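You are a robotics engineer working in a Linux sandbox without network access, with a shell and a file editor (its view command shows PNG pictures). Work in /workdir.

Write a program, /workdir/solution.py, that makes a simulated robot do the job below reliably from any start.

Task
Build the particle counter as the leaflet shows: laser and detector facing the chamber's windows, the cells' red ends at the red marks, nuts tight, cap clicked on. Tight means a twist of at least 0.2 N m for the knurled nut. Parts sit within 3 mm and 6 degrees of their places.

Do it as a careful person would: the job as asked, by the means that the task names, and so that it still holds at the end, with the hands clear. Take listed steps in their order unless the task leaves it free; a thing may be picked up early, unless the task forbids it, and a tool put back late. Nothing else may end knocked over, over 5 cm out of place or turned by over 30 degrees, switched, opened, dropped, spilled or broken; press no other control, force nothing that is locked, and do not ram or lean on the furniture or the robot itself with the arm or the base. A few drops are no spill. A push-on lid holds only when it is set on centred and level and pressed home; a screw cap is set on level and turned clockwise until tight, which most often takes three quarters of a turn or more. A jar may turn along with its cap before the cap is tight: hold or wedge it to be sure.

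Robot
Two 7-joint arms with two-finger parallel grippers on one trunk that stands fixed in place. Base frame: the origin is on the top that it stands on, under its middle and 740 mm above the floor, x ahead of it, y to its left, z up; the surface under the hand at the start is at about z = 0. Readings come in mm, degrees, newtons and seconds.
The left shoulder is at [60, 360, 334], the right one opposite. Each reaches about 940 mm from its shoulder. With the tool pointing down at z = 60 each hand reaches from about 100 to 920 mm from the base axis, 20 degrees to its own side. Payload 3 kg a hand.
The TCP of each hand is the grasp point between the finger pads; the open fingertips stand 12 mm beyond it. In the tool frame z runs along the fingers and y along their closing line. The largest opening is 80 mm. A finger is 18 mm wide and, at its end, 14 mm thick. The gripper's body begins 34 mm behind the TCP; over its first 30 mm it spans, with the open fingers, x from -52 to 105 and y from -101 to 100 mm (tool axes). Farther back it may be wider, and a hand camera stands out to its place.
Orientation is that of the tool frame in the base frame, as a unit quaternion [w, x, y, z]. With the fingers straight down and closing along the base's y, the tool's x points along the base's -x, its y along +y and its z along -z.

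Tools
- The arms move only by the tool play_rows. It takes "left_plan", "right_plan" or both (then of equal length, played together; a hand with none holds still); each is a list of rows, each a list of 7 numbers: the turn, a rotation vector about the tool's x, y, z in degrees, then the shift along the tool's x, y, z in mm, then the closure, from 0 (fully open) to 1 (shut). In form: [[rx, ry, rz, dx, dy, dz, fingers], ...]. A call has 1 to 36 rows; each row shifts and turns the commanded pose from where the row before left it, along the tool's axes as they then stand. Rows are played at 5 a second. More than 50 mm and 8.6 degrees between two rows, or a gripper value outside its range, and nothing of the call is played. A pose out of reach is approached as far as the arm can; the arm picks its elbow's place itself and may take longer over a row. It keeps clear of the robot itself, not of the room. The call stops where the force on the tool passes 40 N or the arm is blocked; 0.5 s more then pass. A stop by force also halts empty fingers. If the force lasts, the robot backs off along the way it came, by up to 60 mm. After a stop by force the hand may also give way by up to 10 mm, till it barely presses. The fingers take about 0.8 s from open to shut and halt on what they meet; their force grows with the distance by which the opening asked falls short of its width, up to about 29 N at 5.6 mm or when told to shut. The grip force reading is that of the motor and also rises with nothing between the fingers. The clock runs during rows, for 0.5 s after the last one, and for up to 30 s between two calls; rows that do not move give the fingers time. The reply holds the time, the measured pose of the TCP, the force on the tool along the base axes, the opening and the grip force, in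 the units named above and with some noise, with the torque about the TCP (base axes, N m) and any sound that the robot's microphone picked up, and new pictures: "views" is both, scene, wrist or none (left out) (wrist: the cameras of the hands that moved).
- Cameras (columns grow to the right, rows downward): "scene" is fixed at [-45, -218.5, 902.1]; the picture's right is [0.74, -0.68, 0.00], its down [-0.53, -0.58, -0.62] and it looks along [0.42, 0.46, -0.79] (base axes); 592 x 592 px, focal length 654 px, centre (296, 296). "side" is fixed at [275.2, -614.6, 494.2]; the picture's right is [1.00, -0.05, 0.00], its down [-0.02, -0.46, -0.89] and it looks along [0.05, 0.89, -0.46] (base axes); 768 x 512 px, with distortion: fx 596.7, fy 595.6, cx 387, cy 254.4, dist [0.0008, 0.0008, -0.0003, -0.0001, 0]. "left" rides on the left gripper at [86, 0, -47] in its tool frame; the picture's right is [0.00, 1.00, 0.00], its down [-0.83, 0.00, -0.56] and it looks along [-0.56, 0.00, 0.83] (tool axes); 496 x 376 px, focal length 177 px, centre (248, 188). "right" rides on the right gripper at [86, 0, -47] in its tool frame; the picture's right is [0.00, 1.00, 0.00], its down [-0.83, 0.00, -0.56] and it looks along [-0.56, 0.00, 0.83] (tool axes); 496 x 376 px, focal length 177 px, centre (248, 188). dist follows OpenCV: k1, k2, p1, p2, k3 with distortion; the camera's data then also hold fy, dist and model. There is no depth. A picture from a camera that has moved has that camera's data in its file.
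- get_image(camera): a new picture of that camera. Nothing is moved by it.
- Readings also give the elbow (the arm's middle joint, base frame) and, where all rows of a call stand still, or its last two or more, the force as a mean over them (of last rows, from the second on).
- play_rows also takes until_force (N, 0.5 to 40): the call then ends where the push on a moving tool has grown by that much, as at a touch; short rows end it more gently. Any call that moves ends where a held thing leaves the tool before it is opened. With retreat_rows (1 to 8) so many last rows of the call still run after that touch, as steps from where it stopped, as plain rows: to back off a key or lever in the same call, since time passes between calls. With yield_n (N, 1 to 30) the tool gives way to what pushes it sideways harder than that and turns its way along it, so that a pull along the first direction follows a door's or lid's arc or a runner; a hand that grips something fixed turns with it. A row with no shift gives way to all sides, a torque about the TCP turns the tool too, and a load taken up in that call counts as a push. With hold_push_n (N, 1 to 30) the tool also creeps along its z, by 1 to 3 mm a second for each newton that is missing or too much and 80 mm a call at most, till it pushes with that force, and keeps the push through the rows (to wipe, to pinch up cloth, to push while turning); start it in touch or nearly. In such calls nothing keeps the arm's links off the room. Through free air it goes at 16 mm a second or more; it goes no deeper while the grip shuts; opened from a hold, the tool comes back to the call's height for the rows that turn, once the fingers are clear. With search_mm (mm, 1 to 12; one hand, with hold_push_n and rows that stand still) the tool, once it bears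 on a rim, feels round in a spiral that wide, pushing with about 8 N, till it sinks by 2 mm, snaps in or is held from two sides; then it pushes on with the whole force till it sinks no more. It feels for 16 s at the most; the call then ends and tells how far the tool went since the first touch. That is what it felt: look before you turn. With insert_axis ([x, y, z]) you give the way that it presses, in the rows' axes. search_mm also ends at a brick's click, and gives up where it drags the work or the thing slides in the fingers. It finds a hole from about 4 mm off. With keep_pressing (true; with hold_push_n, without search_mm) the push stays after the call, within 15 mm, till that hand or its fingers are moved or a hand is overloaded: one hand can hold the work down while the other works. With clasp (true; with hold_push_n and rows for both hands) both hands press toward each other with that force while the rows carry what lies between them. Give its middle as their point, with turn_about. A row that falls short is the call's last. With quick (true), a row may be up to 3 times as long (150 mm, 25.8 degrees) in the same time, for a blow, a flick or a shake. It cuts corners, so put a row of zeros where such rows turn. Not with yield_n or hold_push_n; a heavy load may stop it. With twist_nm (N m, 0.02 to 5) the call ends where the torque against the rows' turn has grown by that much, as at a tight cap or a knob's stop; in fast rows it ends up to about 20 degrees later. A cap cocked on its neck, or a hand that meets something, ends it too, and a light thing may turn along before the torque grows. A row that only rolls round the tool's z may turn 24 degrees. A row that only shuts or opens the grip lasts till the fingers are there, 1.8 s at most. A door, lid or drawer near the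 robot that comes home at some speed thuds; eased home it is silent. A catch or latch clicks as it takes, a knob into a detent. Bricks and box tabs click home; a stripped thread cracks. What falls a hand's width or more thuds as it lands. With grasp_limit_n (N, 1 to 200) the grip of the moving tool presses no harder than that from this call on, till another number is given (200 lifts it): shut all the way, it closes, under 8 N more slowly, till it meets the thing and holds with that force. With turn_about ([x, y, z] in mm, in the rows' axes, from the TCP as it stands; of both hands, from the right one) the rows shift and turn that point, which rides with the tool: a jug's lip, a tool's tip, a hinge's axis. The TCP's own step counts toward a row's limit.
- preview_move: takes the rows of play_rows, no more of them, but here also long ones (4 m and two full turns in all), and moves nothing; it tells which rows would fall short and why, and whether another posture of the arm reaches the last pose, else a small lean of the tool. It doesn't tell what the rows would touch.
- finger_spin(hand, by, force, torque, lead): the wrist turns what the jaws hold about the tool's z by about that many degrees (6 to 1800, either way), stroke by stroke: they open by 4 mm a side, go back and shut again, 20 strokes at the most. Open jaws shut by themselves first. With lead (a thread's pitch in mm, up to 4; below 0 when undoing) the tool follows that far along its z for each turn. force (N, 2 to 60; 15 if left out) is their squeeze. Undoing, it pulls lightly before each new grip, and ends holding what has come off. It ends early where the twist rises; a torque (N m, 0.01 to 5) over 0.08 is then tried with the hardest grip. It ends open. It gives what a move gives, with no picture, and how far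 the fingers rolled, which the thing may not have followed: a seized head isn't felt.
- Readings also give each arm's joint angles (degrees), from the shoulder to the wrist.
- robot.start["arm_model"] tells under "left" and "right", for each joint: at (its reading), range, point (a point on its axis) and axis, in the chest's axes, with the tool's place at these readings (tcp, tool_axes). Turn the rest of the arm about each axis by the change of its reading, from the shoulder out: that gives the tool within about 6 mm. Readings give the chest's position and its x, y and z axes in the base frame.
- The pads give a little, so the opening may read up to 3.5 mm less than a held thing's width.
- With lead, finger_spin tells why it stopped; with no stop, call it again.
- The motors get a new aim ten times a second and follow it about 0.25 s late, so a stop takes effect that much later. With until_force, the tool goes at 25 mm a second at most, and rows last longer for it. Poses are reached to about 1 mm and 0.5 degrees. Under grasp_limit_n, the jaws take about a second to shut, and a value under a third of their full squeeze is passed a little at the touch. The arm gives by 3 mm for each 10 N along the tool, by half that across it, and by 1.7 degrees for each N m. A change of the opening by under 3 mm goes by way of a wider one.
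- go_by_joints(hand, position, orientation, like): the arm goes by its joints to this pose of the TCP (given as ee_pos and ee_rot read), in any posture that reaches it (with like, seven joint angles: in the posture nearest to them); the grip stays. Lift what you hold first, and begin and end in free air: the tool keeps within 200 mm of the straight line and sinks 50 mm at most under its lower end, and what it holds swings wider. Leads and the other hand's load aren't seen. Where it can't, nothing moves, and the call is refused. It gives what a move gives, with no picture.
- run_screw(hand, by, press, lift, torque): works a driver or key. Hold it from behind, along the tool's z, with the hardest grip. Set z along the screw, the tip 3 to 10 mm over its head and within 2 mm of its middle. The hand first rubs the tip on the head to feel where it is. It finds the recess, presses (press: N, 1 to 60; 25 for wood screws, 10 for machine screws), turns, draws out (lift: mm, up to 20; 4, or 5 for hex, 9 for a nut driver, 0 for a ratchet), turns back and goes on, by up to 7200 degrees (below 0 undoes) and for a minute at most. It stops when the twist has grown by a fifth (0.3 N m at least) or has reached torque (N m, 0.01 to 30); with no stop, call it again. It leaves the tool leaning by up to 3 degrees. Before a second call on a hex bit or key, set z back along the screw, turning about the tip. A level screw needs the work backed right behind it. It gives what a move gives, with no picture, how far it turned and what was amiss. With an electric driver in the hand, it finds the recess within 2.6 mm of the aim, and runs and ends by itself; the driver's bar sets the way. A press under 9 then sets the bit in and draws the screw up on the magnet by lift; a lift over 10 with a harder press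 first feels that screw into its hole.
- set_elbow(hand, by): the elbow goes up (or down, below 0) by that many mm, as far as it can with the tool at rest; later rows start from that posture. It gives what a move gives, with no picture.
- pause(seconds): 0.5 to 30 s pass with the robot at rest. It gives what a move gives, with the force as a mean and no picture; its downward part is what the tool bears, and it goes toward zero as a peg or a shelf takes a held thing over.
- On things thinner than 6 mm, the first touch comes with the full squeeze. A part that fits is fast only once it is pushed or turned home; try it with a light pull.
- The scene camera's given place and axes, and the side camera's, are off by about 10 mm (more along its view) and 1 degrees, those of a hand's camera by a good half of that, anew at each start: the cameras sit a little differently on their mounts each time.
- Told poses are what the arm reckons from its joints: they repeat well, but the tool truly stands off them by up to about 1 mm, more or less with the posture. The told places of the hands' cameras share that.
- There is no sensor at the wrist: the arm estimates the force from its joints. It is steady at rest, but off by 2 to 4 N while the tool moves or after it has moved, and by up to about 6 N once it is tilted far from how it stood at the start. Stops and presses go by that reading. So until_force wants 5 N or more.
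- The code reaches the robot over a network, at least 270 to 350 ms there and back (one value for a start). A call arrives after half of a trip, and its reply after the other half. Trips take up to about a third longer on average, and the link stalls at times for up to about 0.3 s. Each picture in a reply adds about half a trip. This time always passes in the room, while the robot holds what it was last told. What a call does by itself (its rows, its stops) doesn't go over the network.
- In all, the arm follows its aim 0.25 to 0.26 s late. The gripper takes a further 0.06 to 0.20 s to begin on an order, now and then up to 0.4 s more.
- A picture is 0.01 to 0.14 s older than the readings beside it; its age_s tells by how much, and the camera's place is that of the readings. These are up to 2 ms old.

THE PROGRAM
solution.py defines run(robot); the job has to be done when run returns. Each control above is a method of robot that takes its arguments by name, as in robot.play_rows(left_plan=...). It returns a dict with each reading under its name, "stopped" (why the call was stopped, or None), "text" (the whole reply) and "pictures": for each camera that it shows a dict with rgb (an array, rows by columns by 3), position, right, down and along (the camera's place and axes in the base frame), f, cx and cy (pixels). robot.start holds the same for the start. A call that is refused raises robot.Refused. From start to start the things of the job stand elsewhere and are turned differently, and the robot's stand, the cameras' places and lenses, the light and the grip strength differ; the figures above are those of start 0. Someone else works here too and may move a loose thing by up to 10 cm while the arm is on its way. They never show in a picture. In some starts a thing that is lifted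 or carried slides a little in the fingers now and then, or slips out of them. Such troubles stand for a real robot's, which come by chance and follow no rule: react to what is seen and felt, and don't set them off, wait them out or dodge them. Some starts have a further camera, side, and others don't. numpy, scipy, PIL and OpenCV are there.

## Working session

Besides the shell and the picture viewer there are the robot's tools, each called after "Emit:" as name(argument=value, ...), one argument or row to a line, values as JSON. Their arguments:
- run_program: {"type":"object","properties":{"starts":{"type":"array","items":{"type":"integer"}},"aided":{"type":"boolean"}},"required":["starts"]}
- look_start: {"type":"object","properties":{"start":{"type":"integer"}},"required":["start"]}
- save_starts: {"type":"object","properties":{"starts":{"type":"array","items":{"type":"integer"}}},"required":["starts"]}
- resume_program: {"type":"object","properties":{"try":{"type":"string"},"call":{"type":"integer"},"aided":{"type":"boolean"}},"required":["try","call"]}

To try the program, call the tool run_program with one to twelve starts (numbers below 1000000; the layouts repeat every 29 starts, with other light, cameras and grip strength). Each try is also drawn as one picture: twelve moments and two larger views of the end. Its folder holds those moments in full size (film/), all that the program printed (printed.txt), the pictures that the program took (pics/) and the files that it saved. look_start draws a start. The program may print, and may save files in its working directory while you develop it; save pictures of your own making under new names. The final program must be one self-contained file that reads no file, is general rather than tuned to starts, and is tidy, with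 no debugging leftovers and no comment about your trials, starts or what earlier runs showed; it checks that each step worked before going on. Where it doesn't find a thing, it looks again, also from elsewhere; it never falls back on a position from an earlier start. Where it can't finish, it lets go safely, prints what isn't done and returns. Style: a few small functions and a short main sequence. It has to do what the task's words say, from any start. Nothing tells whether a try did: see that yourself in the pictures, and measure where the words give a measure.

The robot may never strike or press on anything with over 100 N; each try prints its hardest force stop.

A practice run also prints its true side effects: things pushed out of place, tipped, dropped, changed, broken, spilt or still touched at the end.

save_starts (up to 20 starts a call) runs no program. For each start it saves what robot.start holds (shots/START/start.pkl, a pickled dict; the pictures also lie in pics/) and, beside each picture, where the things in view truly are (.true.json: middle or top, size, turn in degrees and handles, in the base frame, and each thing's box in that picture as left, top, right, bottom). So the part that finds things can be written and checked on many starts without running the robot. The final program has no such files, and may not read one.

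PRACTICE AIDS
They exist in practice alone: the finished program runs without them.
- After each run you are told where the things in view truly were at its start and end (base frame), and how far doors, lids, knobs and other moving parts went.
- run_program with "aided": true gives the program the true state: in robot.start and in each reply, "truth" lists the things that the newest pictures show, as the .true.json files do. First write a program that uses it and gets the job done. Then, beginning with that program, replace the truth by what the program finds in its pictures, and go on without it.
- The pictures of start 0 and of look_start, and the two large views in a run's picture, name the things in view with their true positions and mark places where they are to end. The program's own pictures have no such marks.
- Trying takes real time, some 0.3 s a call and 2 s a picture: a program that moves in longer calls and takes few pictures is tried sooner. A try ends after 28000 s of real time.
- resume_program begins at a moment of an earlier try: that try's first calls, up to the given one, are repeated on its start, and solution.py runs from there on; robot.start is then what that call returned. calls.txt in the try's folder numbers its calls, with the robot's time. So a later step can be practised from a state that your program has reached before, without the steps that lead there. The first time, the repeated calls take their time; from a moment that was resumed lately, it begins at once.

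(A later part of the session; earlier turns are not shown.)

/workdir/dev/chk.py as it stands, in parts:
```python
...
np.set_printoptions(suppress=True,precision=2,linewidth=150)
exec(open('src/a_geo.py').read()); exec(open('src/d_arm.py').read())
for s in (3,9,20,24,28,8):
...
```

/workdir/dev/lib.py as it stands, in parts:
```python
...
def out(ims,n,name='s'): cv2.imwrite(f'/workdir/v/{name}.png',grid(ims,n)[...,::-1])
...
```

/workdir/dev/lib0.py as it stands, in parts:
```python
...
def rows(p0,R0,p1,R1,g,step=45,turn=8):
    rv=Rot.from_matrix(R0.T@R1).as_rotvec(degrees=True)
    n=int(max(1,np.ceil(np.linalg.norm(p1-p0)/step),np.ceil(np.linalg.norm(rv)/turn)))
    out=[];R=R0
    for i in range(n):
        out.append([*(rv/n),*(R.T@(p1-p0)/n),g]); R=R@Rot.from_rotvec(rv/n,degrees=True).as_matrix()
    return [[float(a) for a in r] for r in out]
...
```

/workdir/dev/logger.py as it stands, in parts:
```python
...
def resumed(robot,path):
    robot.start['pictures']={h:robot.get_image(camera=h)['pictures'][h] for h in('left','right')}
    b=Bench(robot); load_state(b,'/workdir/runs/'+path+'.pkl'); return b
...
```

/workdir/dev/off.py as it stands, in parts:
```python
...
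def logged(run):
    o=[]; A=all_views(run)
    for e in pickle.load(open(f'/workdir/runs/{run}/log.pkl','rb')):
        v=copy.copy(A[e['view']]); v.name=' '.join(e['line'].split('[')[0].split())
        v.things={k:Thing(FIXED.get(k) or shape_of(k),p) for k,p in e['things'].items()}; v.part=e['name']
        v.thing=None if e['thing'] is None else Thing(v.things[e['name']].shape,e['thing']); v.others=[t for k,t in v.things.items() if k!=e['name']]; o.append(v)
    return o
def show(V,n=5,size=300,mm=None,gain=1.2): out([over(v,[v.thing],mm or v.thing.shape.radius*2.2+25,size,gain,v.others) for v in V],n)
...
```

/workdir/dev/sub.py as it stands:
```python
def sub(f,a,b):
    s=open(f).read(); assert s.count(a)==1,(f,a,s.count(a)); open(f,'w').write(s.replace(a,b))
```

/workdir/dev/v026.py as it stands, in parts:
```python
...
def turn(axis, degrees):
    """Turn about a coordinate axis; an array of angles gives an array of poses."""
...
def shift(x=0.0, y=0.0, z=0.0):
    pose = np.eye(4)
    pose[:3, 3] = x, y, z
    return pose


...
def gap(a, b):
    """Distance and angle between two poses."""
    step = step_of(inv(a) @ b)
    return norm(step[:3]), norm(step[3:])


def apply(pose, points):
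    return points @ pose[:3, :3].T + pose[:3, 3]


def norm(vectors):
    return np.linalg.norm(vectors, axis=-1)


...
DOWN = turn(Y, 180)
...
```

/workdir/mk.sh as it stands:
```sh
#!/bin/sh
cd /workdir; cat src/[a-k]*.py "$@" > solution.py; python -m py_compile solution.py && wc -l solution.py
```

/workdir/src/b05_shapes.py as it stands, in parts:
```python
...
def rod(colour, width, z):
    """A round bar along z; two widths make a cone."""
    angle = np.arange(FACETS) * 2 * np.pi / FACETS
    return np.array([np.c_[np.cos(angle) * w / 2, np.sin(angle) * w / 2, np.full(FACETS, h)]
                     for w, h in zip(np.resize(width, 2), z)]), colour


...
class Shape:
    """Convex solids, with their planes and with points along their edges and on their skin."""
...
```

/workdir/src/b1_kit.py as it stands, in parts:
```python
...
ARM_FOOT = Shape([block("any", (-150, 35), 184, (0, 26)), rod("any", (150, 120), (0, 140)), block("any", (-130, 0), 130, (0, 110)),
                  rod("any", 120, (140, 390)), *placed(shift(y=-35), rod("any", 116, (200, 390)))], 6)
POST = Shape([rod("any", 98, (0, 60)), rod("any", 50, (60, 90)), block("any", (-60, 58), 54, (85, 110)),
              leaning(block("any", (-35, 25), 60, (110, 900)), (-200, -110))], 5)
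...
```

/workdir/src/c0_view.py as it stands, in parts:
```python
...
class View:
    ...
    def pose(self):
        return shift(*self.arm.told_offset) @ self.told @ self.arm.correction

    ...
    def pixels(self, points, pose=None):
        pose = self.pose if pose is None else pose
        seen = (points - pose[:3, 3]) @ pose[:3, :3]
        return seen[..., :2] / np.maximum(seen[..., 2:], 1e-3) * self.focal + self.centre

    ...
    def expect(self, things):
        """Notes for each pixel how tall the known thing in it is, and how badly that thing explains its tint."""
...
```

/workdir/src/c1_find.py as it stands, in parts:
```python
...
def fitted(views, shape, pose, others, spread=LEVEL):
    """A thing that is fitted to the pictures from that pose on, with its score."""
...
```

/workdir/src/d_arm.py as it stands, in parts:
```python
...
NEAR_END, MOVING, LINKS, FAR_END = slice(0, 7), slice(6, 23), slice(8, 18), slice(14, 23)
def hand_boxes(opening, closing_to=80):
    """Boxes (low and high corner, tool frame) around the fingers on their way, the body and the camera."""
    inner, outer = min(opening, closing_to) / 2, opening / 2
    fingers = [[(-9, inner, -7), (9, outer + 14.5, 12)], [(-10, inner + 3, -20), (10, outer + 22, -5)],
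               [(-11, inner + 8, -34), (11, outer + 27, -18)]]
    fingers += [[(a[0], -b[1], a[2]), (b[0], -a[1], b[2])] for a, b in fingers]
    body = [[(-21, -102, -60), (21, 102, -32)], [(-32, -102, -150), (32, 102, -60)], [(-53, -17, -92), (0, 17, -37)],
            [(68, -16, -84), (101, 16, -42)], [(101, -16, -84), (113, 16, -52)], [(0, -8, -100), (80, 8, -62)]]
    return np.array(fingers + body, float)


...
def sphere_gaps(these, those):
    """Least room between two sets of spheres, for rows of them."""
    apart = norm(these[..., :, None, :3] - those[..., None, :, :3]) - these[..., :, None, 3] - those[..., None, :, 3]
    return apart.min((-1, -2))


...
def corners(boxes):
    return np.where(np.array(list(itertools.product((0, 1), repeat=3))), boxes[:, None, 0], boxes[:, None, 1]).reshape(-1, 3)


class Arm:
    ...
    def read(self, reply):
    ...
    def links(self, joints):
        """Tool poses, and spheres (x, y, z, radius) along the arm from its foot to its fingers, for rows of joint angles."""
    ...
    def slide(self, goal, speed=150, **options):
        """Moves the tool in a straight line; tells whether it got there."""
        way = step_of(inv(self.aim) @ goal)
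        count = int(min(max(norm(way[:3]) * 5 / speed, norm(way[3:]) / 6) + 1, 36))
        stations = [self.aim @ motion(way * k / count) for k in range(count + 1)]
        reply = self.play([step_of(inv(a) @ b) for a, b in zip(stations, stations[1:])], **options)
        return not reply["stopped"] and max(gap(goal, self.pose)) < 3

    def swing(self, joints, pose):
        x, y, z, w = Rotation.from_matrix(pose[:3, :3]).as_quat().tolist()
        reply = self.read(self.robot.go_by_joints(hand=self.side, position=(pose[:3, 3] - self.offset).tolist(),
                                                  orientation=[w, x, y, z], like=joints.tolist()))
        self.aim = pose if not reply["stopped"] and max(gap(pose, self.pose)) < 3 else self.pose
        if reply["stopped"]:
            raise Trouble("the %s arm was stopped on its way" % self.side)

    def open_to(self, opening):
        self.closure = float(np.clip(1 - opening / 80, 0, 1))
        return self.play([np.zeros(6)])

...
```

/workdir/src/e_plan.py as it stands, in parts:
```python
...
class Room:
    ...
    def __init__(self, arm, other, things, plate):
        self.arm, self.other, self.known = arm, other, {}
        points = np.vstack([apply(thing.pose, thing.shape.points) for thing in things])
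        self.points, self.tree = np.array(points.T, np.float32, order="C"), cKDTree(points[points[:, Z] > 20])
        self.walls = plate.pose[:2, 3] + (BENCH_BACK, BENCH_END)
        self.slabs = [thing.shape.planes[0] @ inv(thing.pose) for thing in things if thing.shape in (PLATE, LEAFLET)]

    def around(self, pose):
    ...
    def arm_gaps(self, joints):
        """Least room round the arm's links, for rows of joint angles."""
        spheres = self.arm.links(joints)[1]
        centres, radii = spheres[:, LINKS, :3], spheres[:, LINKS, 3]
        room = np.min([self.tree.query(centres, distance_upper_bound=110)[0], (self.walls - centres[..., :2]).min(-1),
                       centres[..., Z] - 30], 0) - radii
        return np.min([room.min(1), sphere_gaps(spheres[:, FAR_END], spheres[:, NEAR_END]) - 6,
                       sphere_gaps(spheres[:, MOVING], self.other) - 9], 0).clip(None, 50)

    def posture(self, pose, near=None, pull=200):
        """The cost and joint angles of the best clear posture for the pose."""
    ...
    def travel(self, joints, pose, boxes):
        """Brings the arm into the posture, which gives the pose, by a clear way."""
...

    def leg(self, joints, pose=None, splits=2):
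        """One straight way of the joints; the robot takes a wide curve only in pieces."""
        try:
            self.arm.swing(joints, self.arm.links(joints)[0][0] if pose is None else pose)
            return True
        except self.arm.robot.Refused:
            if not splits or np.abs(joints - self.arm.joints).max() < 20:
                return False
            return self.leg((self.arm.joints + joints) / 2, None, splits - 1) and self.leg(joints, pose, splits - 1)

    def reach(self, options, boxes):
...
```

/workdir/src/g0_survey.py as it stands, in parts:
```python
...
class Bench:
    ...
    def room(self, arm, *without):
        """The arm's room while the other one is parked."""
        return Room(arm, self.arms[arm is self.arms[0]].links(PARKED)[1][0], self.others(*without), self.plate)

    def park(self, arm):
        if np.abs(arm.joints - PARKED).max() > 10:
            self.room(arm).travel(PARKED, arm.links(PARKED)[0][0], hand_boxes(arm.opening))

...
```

```bash
cd /workdir; cat > dev/main2.py <<'E'
def run(robot):
    b=resumed(robot,'029_start79/board')
    for a in b.arms: b.park(a)
    a=b.arms[1]; spot=(400,-70)
    for yaw,leans in ((-90,(0,45,50,55,60,65,75)),(90,(-20,-25,-30,-35,-40))):
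      for lean in leans:
        T=shift(*spot,55)@turn(Z,yaw)@turn(Y,lean)@DOWN; room=b.room(a); c,j=room.posture(T,a.joints)
        if j is None: print(lean,'no posture'); continue
        if gap(a.pose,T)[1]>30 or not a.slide(T): room.travel(j,T,hand_boxes(80))
        a.open_to(20); a.slide(shift(z=-55)@T,10,until_force=6); z=a.pose[2,3]; f=a.force[2]
        B=hand_boxes(20); print(lean,'z %.1f f %.1f'%(z,f),'boxes low',[round(apply(a.pose,corners(B[k:k+1]))[:,2].min(),1).item() for k in (0,6,7,8,9,10)],a.reply['stopped'] is not None)
        a.slide(T,60)
    b.park(a)
E
./mk.sh dev/logger.py dev/main2.py
```

```text
1851 solution.py
```

Emit:
resume_program(
  try="029_start79",
  call=362,
)

```text
start 79: the program ran to its end; ended at 919 s after 51 calls; force stops 0; side effects: none; picture: runs/033_start79/film.png
truly, at the start (base frame, mm): focusing lens middle [421.0, 668.0, 31.0], turned -86.0 degrees; aperture plate middle [425.0, 614.0, 31.0], turned -86.0 degrees; shaping lens middle [429.0, 561.0, 31.0], turned -86.0 degrees; beam stop middle [419.0, 695.0, 31.0], turned -86.0 degrees; collecting lens middle [427.0, 587.0, 31.0], turned -86.0 degrees; detector plate middle [423.0, 641.0, 31.0], turned -86.0 degrees; laser module middle [574.0, 627.0, 18.0], turned 10.0 degrees; scattering chamber middle [282.0, 728.0, 23.0], turned -126.0 degrees; sheath sleeve middle [137.0, 592.0, 12.0], turned -105.0 degrees; sample jet middle [473.0, 298.0, 20.0], turned 119.0 degrees; exhaust capsule middle [381.0, 263.0, 36.0], turned 41.0 degrees; air pump middle [480.0, 411.0, 22.0], turned 41.0 degrees; battery cell middle [65.0, 148.0, 9.0], turned 7.0 degrees; battery cell middle [332.0, 41.0, 16.0], turned 111.0 degrees; spacer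 sleeve middle [497.0, 134.0, 7.0], turned 96.0 degrees; spacer sleeve middle [483.0, 192.0, 7.0], turned 176.0 degrees
truly, at the end (base frame, mm): focusing lens middle [420.0, 428.0, 29.0], turned -90.0 degrees; aperture plate middle [420.0, 406.0, 29.0], turned -90.0 degrees; shaping lens middle [420.0, 384.0, 29.0], turned -90.0 degrees; beam stop middle [420.0, 294.0, 29.0], turned -90.0 degrees; collecting lens middle [420.0, 268.0, 29.0], turned -90.0 degrees; detector plate middle [420.0, 238.0, 29.0], turned -90.0 degrees; laser module middle [420.0, 464.0, 26.0], turned -90.0 degrees; scattering chamber middle [420.0, 339.0, 31.0], turned 90.0 degrees; sheath sleeve middle [420.0, 339.0, 54.0], turned -165.0 degrees; sample jet middle [420.0, 339.0, 71.0], turned 119.0 degrees; exhaust capsule middle [326.0, 348.0, 36.0], turned 26.0 degrees; air pump middle [327.0, 390.0, 30.0], turned -90.0 degrees; battery cell middle [345.0, 456.0, 17.0], turned -90.0 degrees; battery cell middle [309.0, 458.0, 17.0], turned -90.0 degrees; spacer sleeve middle [327.0, 222.0, 15.0], turned 110.0 degrees; display board middle [326.0, 260.0, 29.0], turned -90.0 degrees
0 z 12.2 f 1.8 boxes low [0.1, 44.0, 72.0, 49.1, 54.0, 64.0] True
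45 z 14.5 f 6.3 boxes low [-0.4, 22.0, 33.9, 2.9, 92.3, 122.7] True
50 z 50.8 f 6.5 boxes low [36.1, 55.3, 64.9, 34.1, 129.8, 161.5] True
55 z 54.9 f 4.5 boxes low [39.6, 54.6, 63.0, 35.0, 133.8, 166.0] True
60 z 58.5 f 3.6 boxes low [43.0, 55.1, 62.5, 36.2, 137.3, 169.9] True
65 no posture
75 no posture
-20 z 14.3 f 3.6 boxes low [-0.1, 36.9, 59.4, 49.0, 18.9, 24.2] True
-25 z 14.7 f 3.1 boxes low [-0.1, 34.6, 55.4, 48.2, 10.3, 14.3] True
-30 z 14.9 f 4.5 boxes low [-0.0, 31.9, 50.7, 46.9, 0.8, 3.5] True
-35 z 14.8 f 5.3 boxes low [-0.3, 28.7, 45.3, 45.0, -9.1, -7.8] True
-40 z 23.1 f 4.2 boxes low [8.1, 34.0, 48.5, 51.5, -9.1, -9.1] True
```

```bash
cd /workdir; python - <<'E'
exec(open('dev/sub.py').read())
sub('src/d_arm.py','[(-53, -17, -92), (0, 17, -37)]','[(-53, -17, -92), (0, 17, -46)]')
sub('src/b1_kit.py','POST = Shape(','KEEP_OFF = Shape([rod("any", 207, (24, 100)), rod("any", 176, (100, 390))], 2.5)  # The robot lets no hand closer to a foot.\nPOST = Shape(')
sub('src/e_plan.py','''        self.arm, self.other, self.known = arm, other, {}
        points = np.vstack([apply(thing.pose, thing.shape.points) for thing in things])
        self.points, self.tree = np.array(points.T, np.float32, order="C"), cKDTree(points[points[:, Z] > 20])
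''','''        self.arm, self.other, self.known = arm, other, {}
        points = np.vstack([apply(thing.pose, thing.shape.points) for thing in things])
        self.tree = cKDTree(points[points[:, Z] > 20])
        points = np.vstack([points, *(apply(thing.pose, KEEP_OFF.points) for thing in things if thing.shape is ARM_FOOT)])
        self.points = np.array(points.T, np.float32, order="C")
''')
sub('src/e_plan.py','sphere_gaps(spheres[:, MOVING], self.other) - 9]','sphere_gaps(spheres[:, MOVING], self.other) - 6]')
sub('src/e_plan.py','''    def leg(self, joints, pose=None, splits=2):
        """One straight way of the joints; the robot takes a wide curve only in pieces."""
        try:
            self.arm.swing(joints, self.arm.links(joints)[0][0] if pose is None else pose)
            return True
        except self.arm.robot.Refused:
            if not splits or np.abs(joints - self.arm.joints).max() < 20:
                return False
            return self.leg((self.arm.joints + joints) / 2, None, splits - 1) and self.leg(joints, pose, splits - 1)
''','''    def leg(self, joints, pose=None, splits=4):
        """One straight way of the joints; the robot takes a wide curve only in pieces, and a tight one only by rows."""
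        pose = self.arm.links(joints)[0][0] if pose is None else pose
        try:
            self.arm.swing(joints, pose)
            return True
        except self.arm.robot.Refused:
            if np.abs(joints - self.arm.joints).max() < 25:
                return self.arm.slide(pose, 80)
            return splits > 0 and self.leg((self.arm.joints + joints) / 2, None, splits - 1) and self.leg(joints, pose, splits - 1)
''')
E
cat dev/sub.py; dev/L 029_start71 0 2000 "head pan" | head -60
```

```text
def sub(f,a,b):
    s=open(f).read(); assert s.count(a)==1,(f,a,s.count(a)); open(f,'w').write(s.replace(a,b))
126 found 25
126 cell 1 surveyed 0.75 [329.3 -213.0 8.9] 1.00
126 cell 2 surveyed 0.64 [227.4 -285.5 15.9] 1.00
126 board surveyed 0.60 [450.9 -339.0 5.9] 1.00
126 pump surveyed 0.60 [532.3 -167.4 21.9] 1.00
126 nut 1 surveyed 0.68 [158.2 -180.6 7.1] 1.00
126 nut 2 surveyed 0.46 [194.3 -13.1 7.1] 1.00
126 rack surveyed 0.52 [335.7 279.5 10.5] 1.00
126 chamber surveyed 0.71 [449.6 452.4 23.0] 1.00
126 laser surveyed 0.64 [121.6 -31.3 18.0] 1.00
126 sleeve surveyed 0.65 [137.0 36.4 11.4] 1.00
126 tray surveyed 0.47 [210.5 -290.6 10.5] 1.00
126 stand surveyed 0.52 [233.7 100.8 11.0] 1.00
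126 capsule surveyed 0.95 [246.4 -21.0 27.5] 1.00
126 spacer 1 surveyed 0.71 [258.8 178.8 7.0] 1.00
126 spacer 2 surveyed 0.63 [143.8 125.6 7.0] 1.00
126 cap surveyed 0.68 [408.4 300.9 7.0] 1.00
126 jet surveyed 0.67 [490.7 -21.8 7.8] 0.00
172 jet located [73.8 73.8] [490.7 -21.6 7.8] [0 1.0 0]
172 surveyed
172 jet no plan
172 jet plan left 0.01 0.85 0.49
201 jet seen 0.71 [0.1 0 39.2 0 179.8 0]
201 jet plan left 0.01 0.59 0.58
208 jet seen 0.70 [0.2 0 0 0 -0.5 0]
212 jet left down None [0 0 -0.2 0 -0.2 -0.2] slant -0.97
213 jet shut -0.80 [0.1 0 -0.3 0 -0.2 -0.2] [-0.6 1.4 -1.0]
218 jet in hand 0.40 0.41 0.41 [0.6 0.1 -0.6 0 -0.1 0]
223 jet lowered F [0.8 -1.1 -0.1] [-2.4 -0.7 0.3] 
227 jet seen 0.77 [0 0 0 0.4 0 0]
227 jet no plan
227 jet plan left 0.01 0.19 0.19
244 jet seen 0.71 [0 0.3 0 0.1 0 0]
248 jet left down None [-0.1 -0.1 0.7 -0.1 -0.1 0] slant -1.00
249 jet shut -0.80 [0 -0.1 0.7 -0.1 -0.1 0] [-1.1 -0.5 0.1]
253 jet in hand 0.35 0.37 0.37 [0.2 0.1 -0.4 0 -0.4 0]
258 jet lowered F [0.4 -1.0 0.1] [0.2 1.0 0.1] 
263 jet seen 0.76 [0 -0.5 -0.5 -0.3 0 0]
263 jet no plan
263 jet plan left 0.01 0.18 0.18
280 jet seen 0.74 [0 0.3 -0.1 0.1 0 0]
284 jet left down None [0.8 0.3 0 -0.1 -0.1 0] slant -1.00
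285 jet shut -0.80 [0.8 0.2 0 -0.1 -0.1 0] [0.4 0 -0.4]
289 jet in hand 0.32 0.37 0.37 [-0.2 0.1 -0.3 0 -0.7 0]
294 jet lowered F [-0.6 0.5 -0.3] [-0.9 0.7 -0.2] 
298 jet seen 0.74 [0 0.1 0.7 0.1 0 0]
298 jet no plan
298 jet plan left 0.01 0.18 0.18
314 jet seen 0.72 [0 0.3 -0.4 0.4 0 0]
318 jet left down None [0.4 0.3 0.1 -0.1 -0.3 0] slant -1.00
319 jet shut -0.80 [0.3 0.5 0.5 -0.1 -0.3 -0.4] [-0.4 0.4 -0.9]
323 jet in hand 0.35 0.38 0.38 [0.7 0.1 -0.3 0 -0.7 0]
328 jet lowered F [0.2 0.2 0.6] [-0.3 -0.2 1.4] 
332 jet seen 0.75 [0 0.8 0.7 0.4 0 0]
332 jet no plan
332 jet plan left 0.01 0.18 0.18
349 jet seen 0.75 [0 -0.2 -0.5 -0.2 0 0]
352 jet left down None [0.8 0.4 0.4 -0.2 0.3 -0.1] slant -1.00
354 jet shut -0.80 [0.8 0.4 0.6 -0.2 0.3 -0.1] [-0.3 -0.7 -0.3]
358 jet in hand 0.36 0.39 0.39 [0.2 0.1 -0.4 0 -0.7 0]
```

```bash
cd /workdir; dev/L 029_start76 0 2000 "head pan" | grep -A40 "cell 1 DONE" | head -60; dev/L 029_start76 0 2000 | grep -B6 -A3 TROUBLE | head -60
```

```text
991 cell 1 DONE install
991 cell 2 plan right 0.42 6.49 3.29
1003 cell 2 seen 0.67 [0.6 0.4 0 0 0 -0.4]
1006 cell 2 right down None [1.0 0.6 -0.4 0 0 -0.2] slant -0.97
1008 cell 2 shut -0.60 [0.9 0.7 -0.6 0 0 0.2] [0.8 -0.4 0.8]
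1034 cell 2 in hand 0.49 0.58 0.58 [0.3 0 -0.1 0 1.3 0]
1039 cell 2 lowered F [-0.2 0.3 0.1] [1.1 -0.8 1.0] 
1044 cell 2 seen 0.65 [-0.2 0 0 0 0 0]
1044 cell 2 plan right 0.85 0.72 4.28
1048 cell 2 seen 0.58 [-0.2 -0.2 0 0 0 0]
1051 cell 2 right down None [-0.2 -0.2 0.4 -0.1 0.2 0.3] slant -1.00
1053 cell 2 shut -1.00 [-0.2 -0.2 0.3 -0.1 0.2 -0.3] [2.4 1.2 1.1]
1057 cell 2 in hand 0.39 0.52 0.52 [0.5 0.1 -0.7 0 1.1 0]
1062 cell 2 lowered F [0.3 -0.2 -0.2] [0.4 -0.1 2.9] 
1066 cell 2 seen 0.58 [-0.1 -0.1 0 0 0 0.2]
1066 cell 2 plan right 0.85 0.71 4.31
1070 cell 2 seen 0.55 [-0.2 0.2 0 0 0 0.1]
1073 cell 2 right down None [0.1 -0.2 0.4 -0.1 0.2 0.1] slant -1.00
1074 cell 2 shut -1.00 [0.1 -0.2 0.4 -0.1 0.1 0.1] [-0.4 -0.2 1.4]
1079 cell 2 in hand 0.40 0.51 0.51 [0.6 0 -0.6 0 1.1 0]
1084 cell 2 lowered F [0.2 -0.1 0] [-1.2 -0.6 1.5] 
1088 cell 2 seen 0.58 [0 0.3 0 0 0 -0.3]
1088 cell 2 plan right 0.85 0.69 4.32
1092 cell 2 seen 0.55 [0 -0.1 0 0 0 0.1]
1096 cell 2 right down None [-0.3 -0.3 0.2 -0.1 0.1 -0.1] slant -1.00
1097 cell 2 shut -1.00 [-0.2 -0.2 0.1 -0.1 0.1 -0.1] [-0.2 0.3 0.5]
1101 cell 2 in hand 0.41 0.51 0.51 [0.4 0 -0.4 0 1.0 0]
1106 cell 2 lowered F [0.1 0.2 0] [0.7 -1.3 1.5] 
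1110 cell 2 seen 0.59 [-0.3 0.5 0 0 0 -0.2]
1110 cell 2 plan right 0.85 0.69 4.32
1114 cell 2 seen 0.58 [0.1 -0.1 0 0 0 0]
1118 cell 2 right down None [0.1 0 0.6 0.4 0 0] slant -1.00
1119 cell 2 shut -1.00 [0.2 0.1 0.6 0.4 0 0] [0.3 -0.6 1.4]
1123 cell 2 in hand 0.40 0.49 0.49 [1.0 0 -0.8 0 1.2 0]
1128 cell 2 lowered F [0.1 0.4 -0.1] [-0.6 -1.0 1.3] 
1132 cell 2 seen 0.57 [-0.6 0.2 0 0 0 0.3]
1132 cell 2 plan right 0.85 0.72 4.33
1136 cell 2 seen 0.55 [-0.2 0.1 0 0 0 0]
1140 cell 2 right down None [0.5 -0.6 0.2 -0.2 -0.1 0] slant -1.00
1141 cell 2 shut -1.00 [0.7 -0.4 0.2 -0.2 -0.1 0] [0.3 -1.1 0.3]
1146 cell 2 in hand 0.22 0.47 0.47 [0.9 0 0.8 0 1.1 0]
262 white lens seen 0.31 [0.5 0.2 0 0 0 -0.4]
265 white lens right down None [-0.4 0.2 0.2 -0.1 -0.2 0.1] slant -1.00
267 white lens shut -1.00 [-0.4 0.3 0.4 -0.1 -0.2 0.1] [0 1.6 2.9]
273 white lens in hand 0.28 0.29 0.29 [0.3 0 -0.2 0 0.1 0]
278 white lens lowered F [0.1 0.5 0] [0.6 -0.1 3.1] 
282 white lens seen 0.33 [-5.5 0.1 0 0 0 0.8]
282 white lens TROUBLE Lost white lens
299 white lens located [39.4 28.3] [420.3 84.0 29.0] [0 0 1.0]
299 white lens DONE install
299 red lens plan left 2.15 13.84 3.11
318 red lens seen 0.44 [-0.2 0.6 0 0 0 0]
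319 red lens left down None [22.7 -0.2 -46.3 0.3 0.2 -0.1] slant -0.91
319 red lens TROUBLE Lost red lens
329 red lens located [37.9 52.8] [245.2 326.3 31.0] [0 0 1.0]
329 red lens no plan
329 red lens plan right 0.15 2.69 0.69
--
453 purple lens plan right 0.17 1.89 0.39
461 purple lens seen 0.38 [0.8 0.5 0 0 0 1.3]
465 purple lens right down None [-0.2 0.2 0.3 0 -0.2 0] slant -1.00
466 purple lens shut -1.00 [-0.1 0.3 0.2 0 -0.2 0] [0.4 -0.4 1.4]
473 STOPPED right [35.0 52.0 44.0 84.0 -39.0 60.0 -67.0] [40.0 7.0 2.0 140.0 -1.0 33.0 43.0] [36.0 10.0 9.0 136.0 -3.0 33.0 33.0]
473 purple lens not in the hand -8.00
473 purple lens TROUBLE Lost purple lens
488 purple lens located [-5.3 -20.5] [431.5 16.3 21.0] [0 0 1.0]
531 purple lens located [-19.6] [404.5 28.8 21.0] [0 0 1.0]
552 purple lens located [-5.8] [427.3 91.6 4.1] [0 1.0 0]
--
713 purple lens shut -1.20 [-0.4 0.5 0.7 0.1 -0.1 -0.3] [2.4 -1.9 -0.7]
723 purple lens in hand 0.42 0.47 0.79 [0 0 2.9 0 7.6 0]
723 purple lens SLID
729 purple lens in hand 0.72 0.74 0.74 [-0.1 0 0 0 0 0]
734 purple lens lowered F [0.7 -0.4 1.4] [0.3 -0.6 1.8] 
738 purple lens seen -0.06 [0 0 0 0 0 90.0]
738 purple lens TROUBLE Lost purple lens
753 purple lens located [54.8 47.2] [375.2 346.6 21.0] [0 0 1.0]
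753 purple lens plan right 0.17 0.44 0.60
763 purple lens seen 0.53 [-0.3 -0.2 0 0 0 1.1]
--
862 jet in hand 0.03 0.04 0.04 [1.9 0 -1.1 0 -1.6 0]
867 jet lowered F [0.3 -0.4 -0.2] [-0.6 -2.1 0.6] 
871 jet seen 0.58 [-0.6 0.1 0 0 0 -0.3]
871 jet DONE install
871 cap plan right 0.36 0.37 1.33
881 cap seen -0.26 [0 0 0 0 0 0]
881 cap TROUBLE Lost cap
899 cap located [-28.8] [360.2 266.7 7.0] [0 0 1.0]
933 cap located [70.0] [450.8 263.8 7.0] [0 0 1.0]
933 cap plan left 0.36 0.20 1.17
```

```bash
cd /workdir; dev/L 029_start76 473 770 "head pan" | uniq -f1 | cut -c1-120; cat > dev/t49.py <<'E'
exec(open('/workdir/dev/off.py').read())
V=logged('029_start76')
W=[v for v in V if v.part=='purple lens' and v.t>480 and 'located' in v.name][::2][:8]+[v for v in V if v.part=='white lens' and 280<v.t<284]+[v for v in V if v.part=='purple lens' and 736<v.t<740]
show(W,5,300,90)
E
rm -f v/s.png; python dev/t49.py
```

```text
473 STOPPED right [35.0 52.0 44.0 84.0 -39.0 60.0 -67.0] [40.0 7.0 2.0 140.0 -1.0 33.0 43.0] [36.0 10.0 9.0 136.0 -3.0 3
473 purple lens not in the hand -8.00
473 purple lens TROUBLE Lost purple lens
488 purple lens located [-5.3 -20.5] [431.5 16.3 21.0] [0 0 1.0]
531 purple lens located [-19.6] [404.5 28.8 21.0] [0 0 1.0]
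552 purple lens located [-5.8] [427.3 91.6 4.1] [0 1.0 0]
650 purple lens located [70.2] [350.5 234.0 6.4] [-0.2 1.0 0]
650 purple lens no plan
650 purple lens plan right 3.49 0.83 0.46
678 purple lens seen 0.58 [0.2 0 -0.2 0.1 -0.6 0]
681 purple lens right down None [0.3 0.3 -0.2 0.2 0.2 -0.1] slant -0.99
683 purple lens shut -1.20 [0.4 0.2 -0.2 0.2 0.2 -0.1] [-1.6 -1.0 0.2]
688 purple lens in hand 0.37 0.61 0.61 [-1.3 0.1 1.3 0 1.0 0]
693 purple lens lowered F [0 -0.1 -0.5] [0 -0.6 2.1] 
697 purple lens seen 0.67 [0.4 0 0.2 0 0.4 0]
697 purple lens no plan
697 purple lens plan left 3.88 1.60 7.89
708 purple lens seen 0.67 [-0.7 0 0 0 -0.3 0]
711 purple lens left down None [-0.5 0.6 0.7 0.3 -0.2 0.3] slant -0.91
713 purple lens shut -1.20 [-0.4 0.5 0.7 0.1 -0.1 -0.3] [2.4 -1.9 -0.7]
723 purple lens in hand 0.42 0.47 0.79 [0 0 2.9 0 7.6 0]
723 purple lens SLID
729 purple lens in hand 0.72 0.74 0.74 [-0.1 0 0 0 0 0]
734 purple lens lowered F [0.7 -0.4 1.4] [0.3 -0.6 1.8] 
738 purple lens seen -0.06 [0 0 0 0 0 90.0]
738 purple lens TROUBLE Lost purple lens
753 purple lens located [54.8 47.2] [375.2 346.6 21.0] [0 0 1.0]
753 purple lens plan right 0.17 0.44 0.60
763 purple lens seen 0.53 [-0.3 -0.2 0 0 0 1.1]
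767 purple lens right down None [-0.4 0.1 0.5 0 0 0.1] slant -1.00
768 purple lens shut -1.00 [-0.4 0.1 0.4 0 0 0.1] [0 -0.7 1.4]
```

View /workdir/v/s.png

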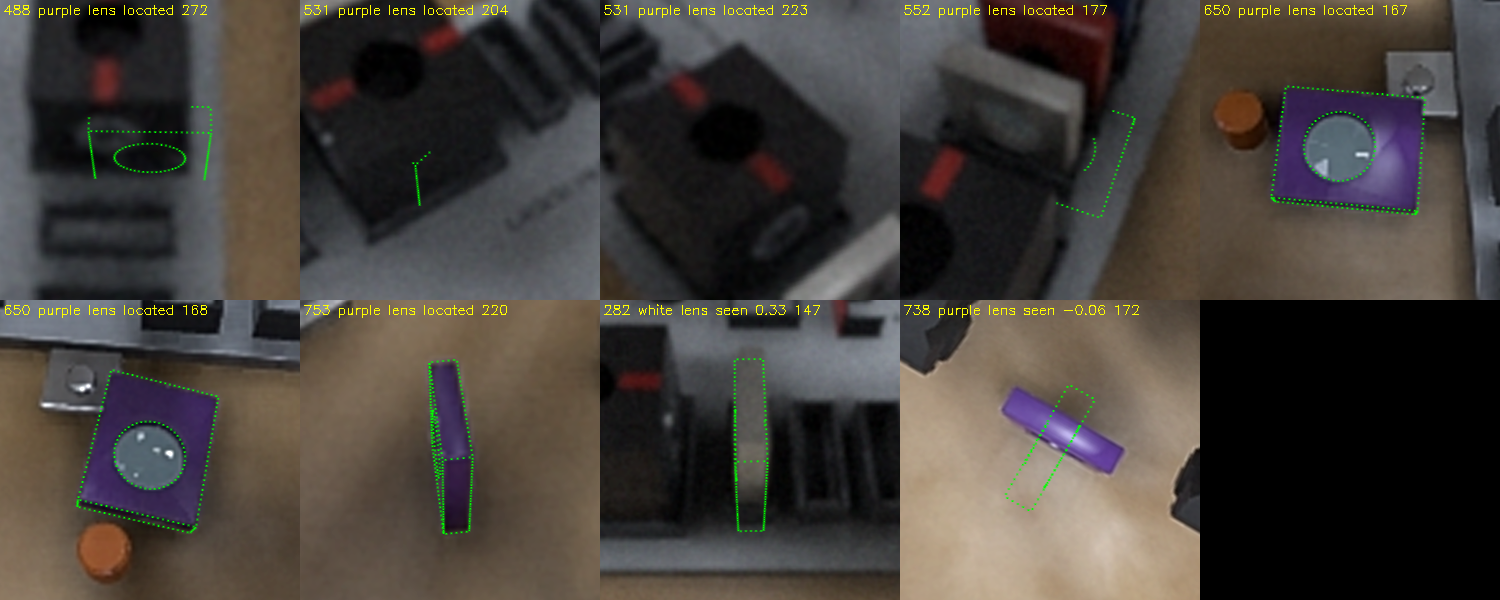

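```bash
cd /workdir; cat > dev/t49.py <<'E'
exec(open('/workdir/dev/off.py').read())
V=logged('029_start71')
W=[v for v in V if v.part=='jet' and v.t>130][:12]
o=[]
for v in W:
    c=v.pixels(v.thing.middle); d=norm(v.thing.middle-v.pose[:3,3]); h=28*v.focal/d*1.15
    M=np.array([[150/h,0,150-c[0]*150/h],[0,150/h,150-c[1]*150/h]]); im=cv2.warpAffine(v.raw,M,(300,300),flags=cv2.INTER_CUBIC)
    im=np.ascontiguousarray((im*1.4).clip(0,255).astype('u1')); p=v.pixels(apply(v.thing.pose,np.array([0,0,46.])))@M[:,:2].T+M[:,2]; cv2.circle(im,tuple(np.int32(p).tolist()),4,(0,255,0),1)
    cv2.putText(im,v.name+' %.0f'%d,(2,14),0,.45,(255,255,0)); o.append(im)
    T=v.thing; v.expect(v.others); fl=T.pose@shift(z=19.4)@turn(X,180)@shift(z=-19.4)
    print(v.name,[round(fitted([v],T.shape,p,v.others).score,2) for p in (T.pose,fl)],T.pose[:3,2].round(2))
out(o,4)
E
rm -f v/s.png; python dev/t49.py
```

```text
172 jet located [np.float64(0.76), np.float64(0.72)] [1.   0.02 0.  ]
172 jet located [np.float64(0.63), np.float64(0.55)] [1.   0.02 0.  ]
172 jet located [np.float64(0.75), np.float64(0.71)] [1.   0.02 0.  ]
201 jet seen 0.71 [np.float64(0.71), np.float64(0.67)] [-1.   -0.01  0.  ]
208 jet seen 0.70 [np.float64(0.7), np.float64(0.66)] [-1. -0.  0.]
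218 jet in hand 0.40 0.41 0.41 [np.float64(0.62), np.float64(0.42)] [-0.87  0.5  -0.  ]
227 jet seen 0.77 [np.float64(0.77), np.float64(0.74)] [-0.87  0.49 -0.  ]
244 jet seen 0.71 [np.float64(0.72), np.float64(0.69)] [-0.87  0.49 -0.  ]
253 jet in hand 0.35 0.37 0.37 [np.float64(0.6), np.float64(0.62)] [-0.86  0.5  -0.01]
263 jet seen 0.76 [np.float64(0.77), np.float64(0.72)] [-0.86  0.5  -0.  ]
280 jet seen 0.74 [np.float64(0.74), np.float64(0.72)] [-0.86  0.5  -0.  ]
289 jet in hand 0.32 0.37 0.37 [np.float64(0.57), np.float64(0.64)] [-0.86  0.5  -0.01]
```

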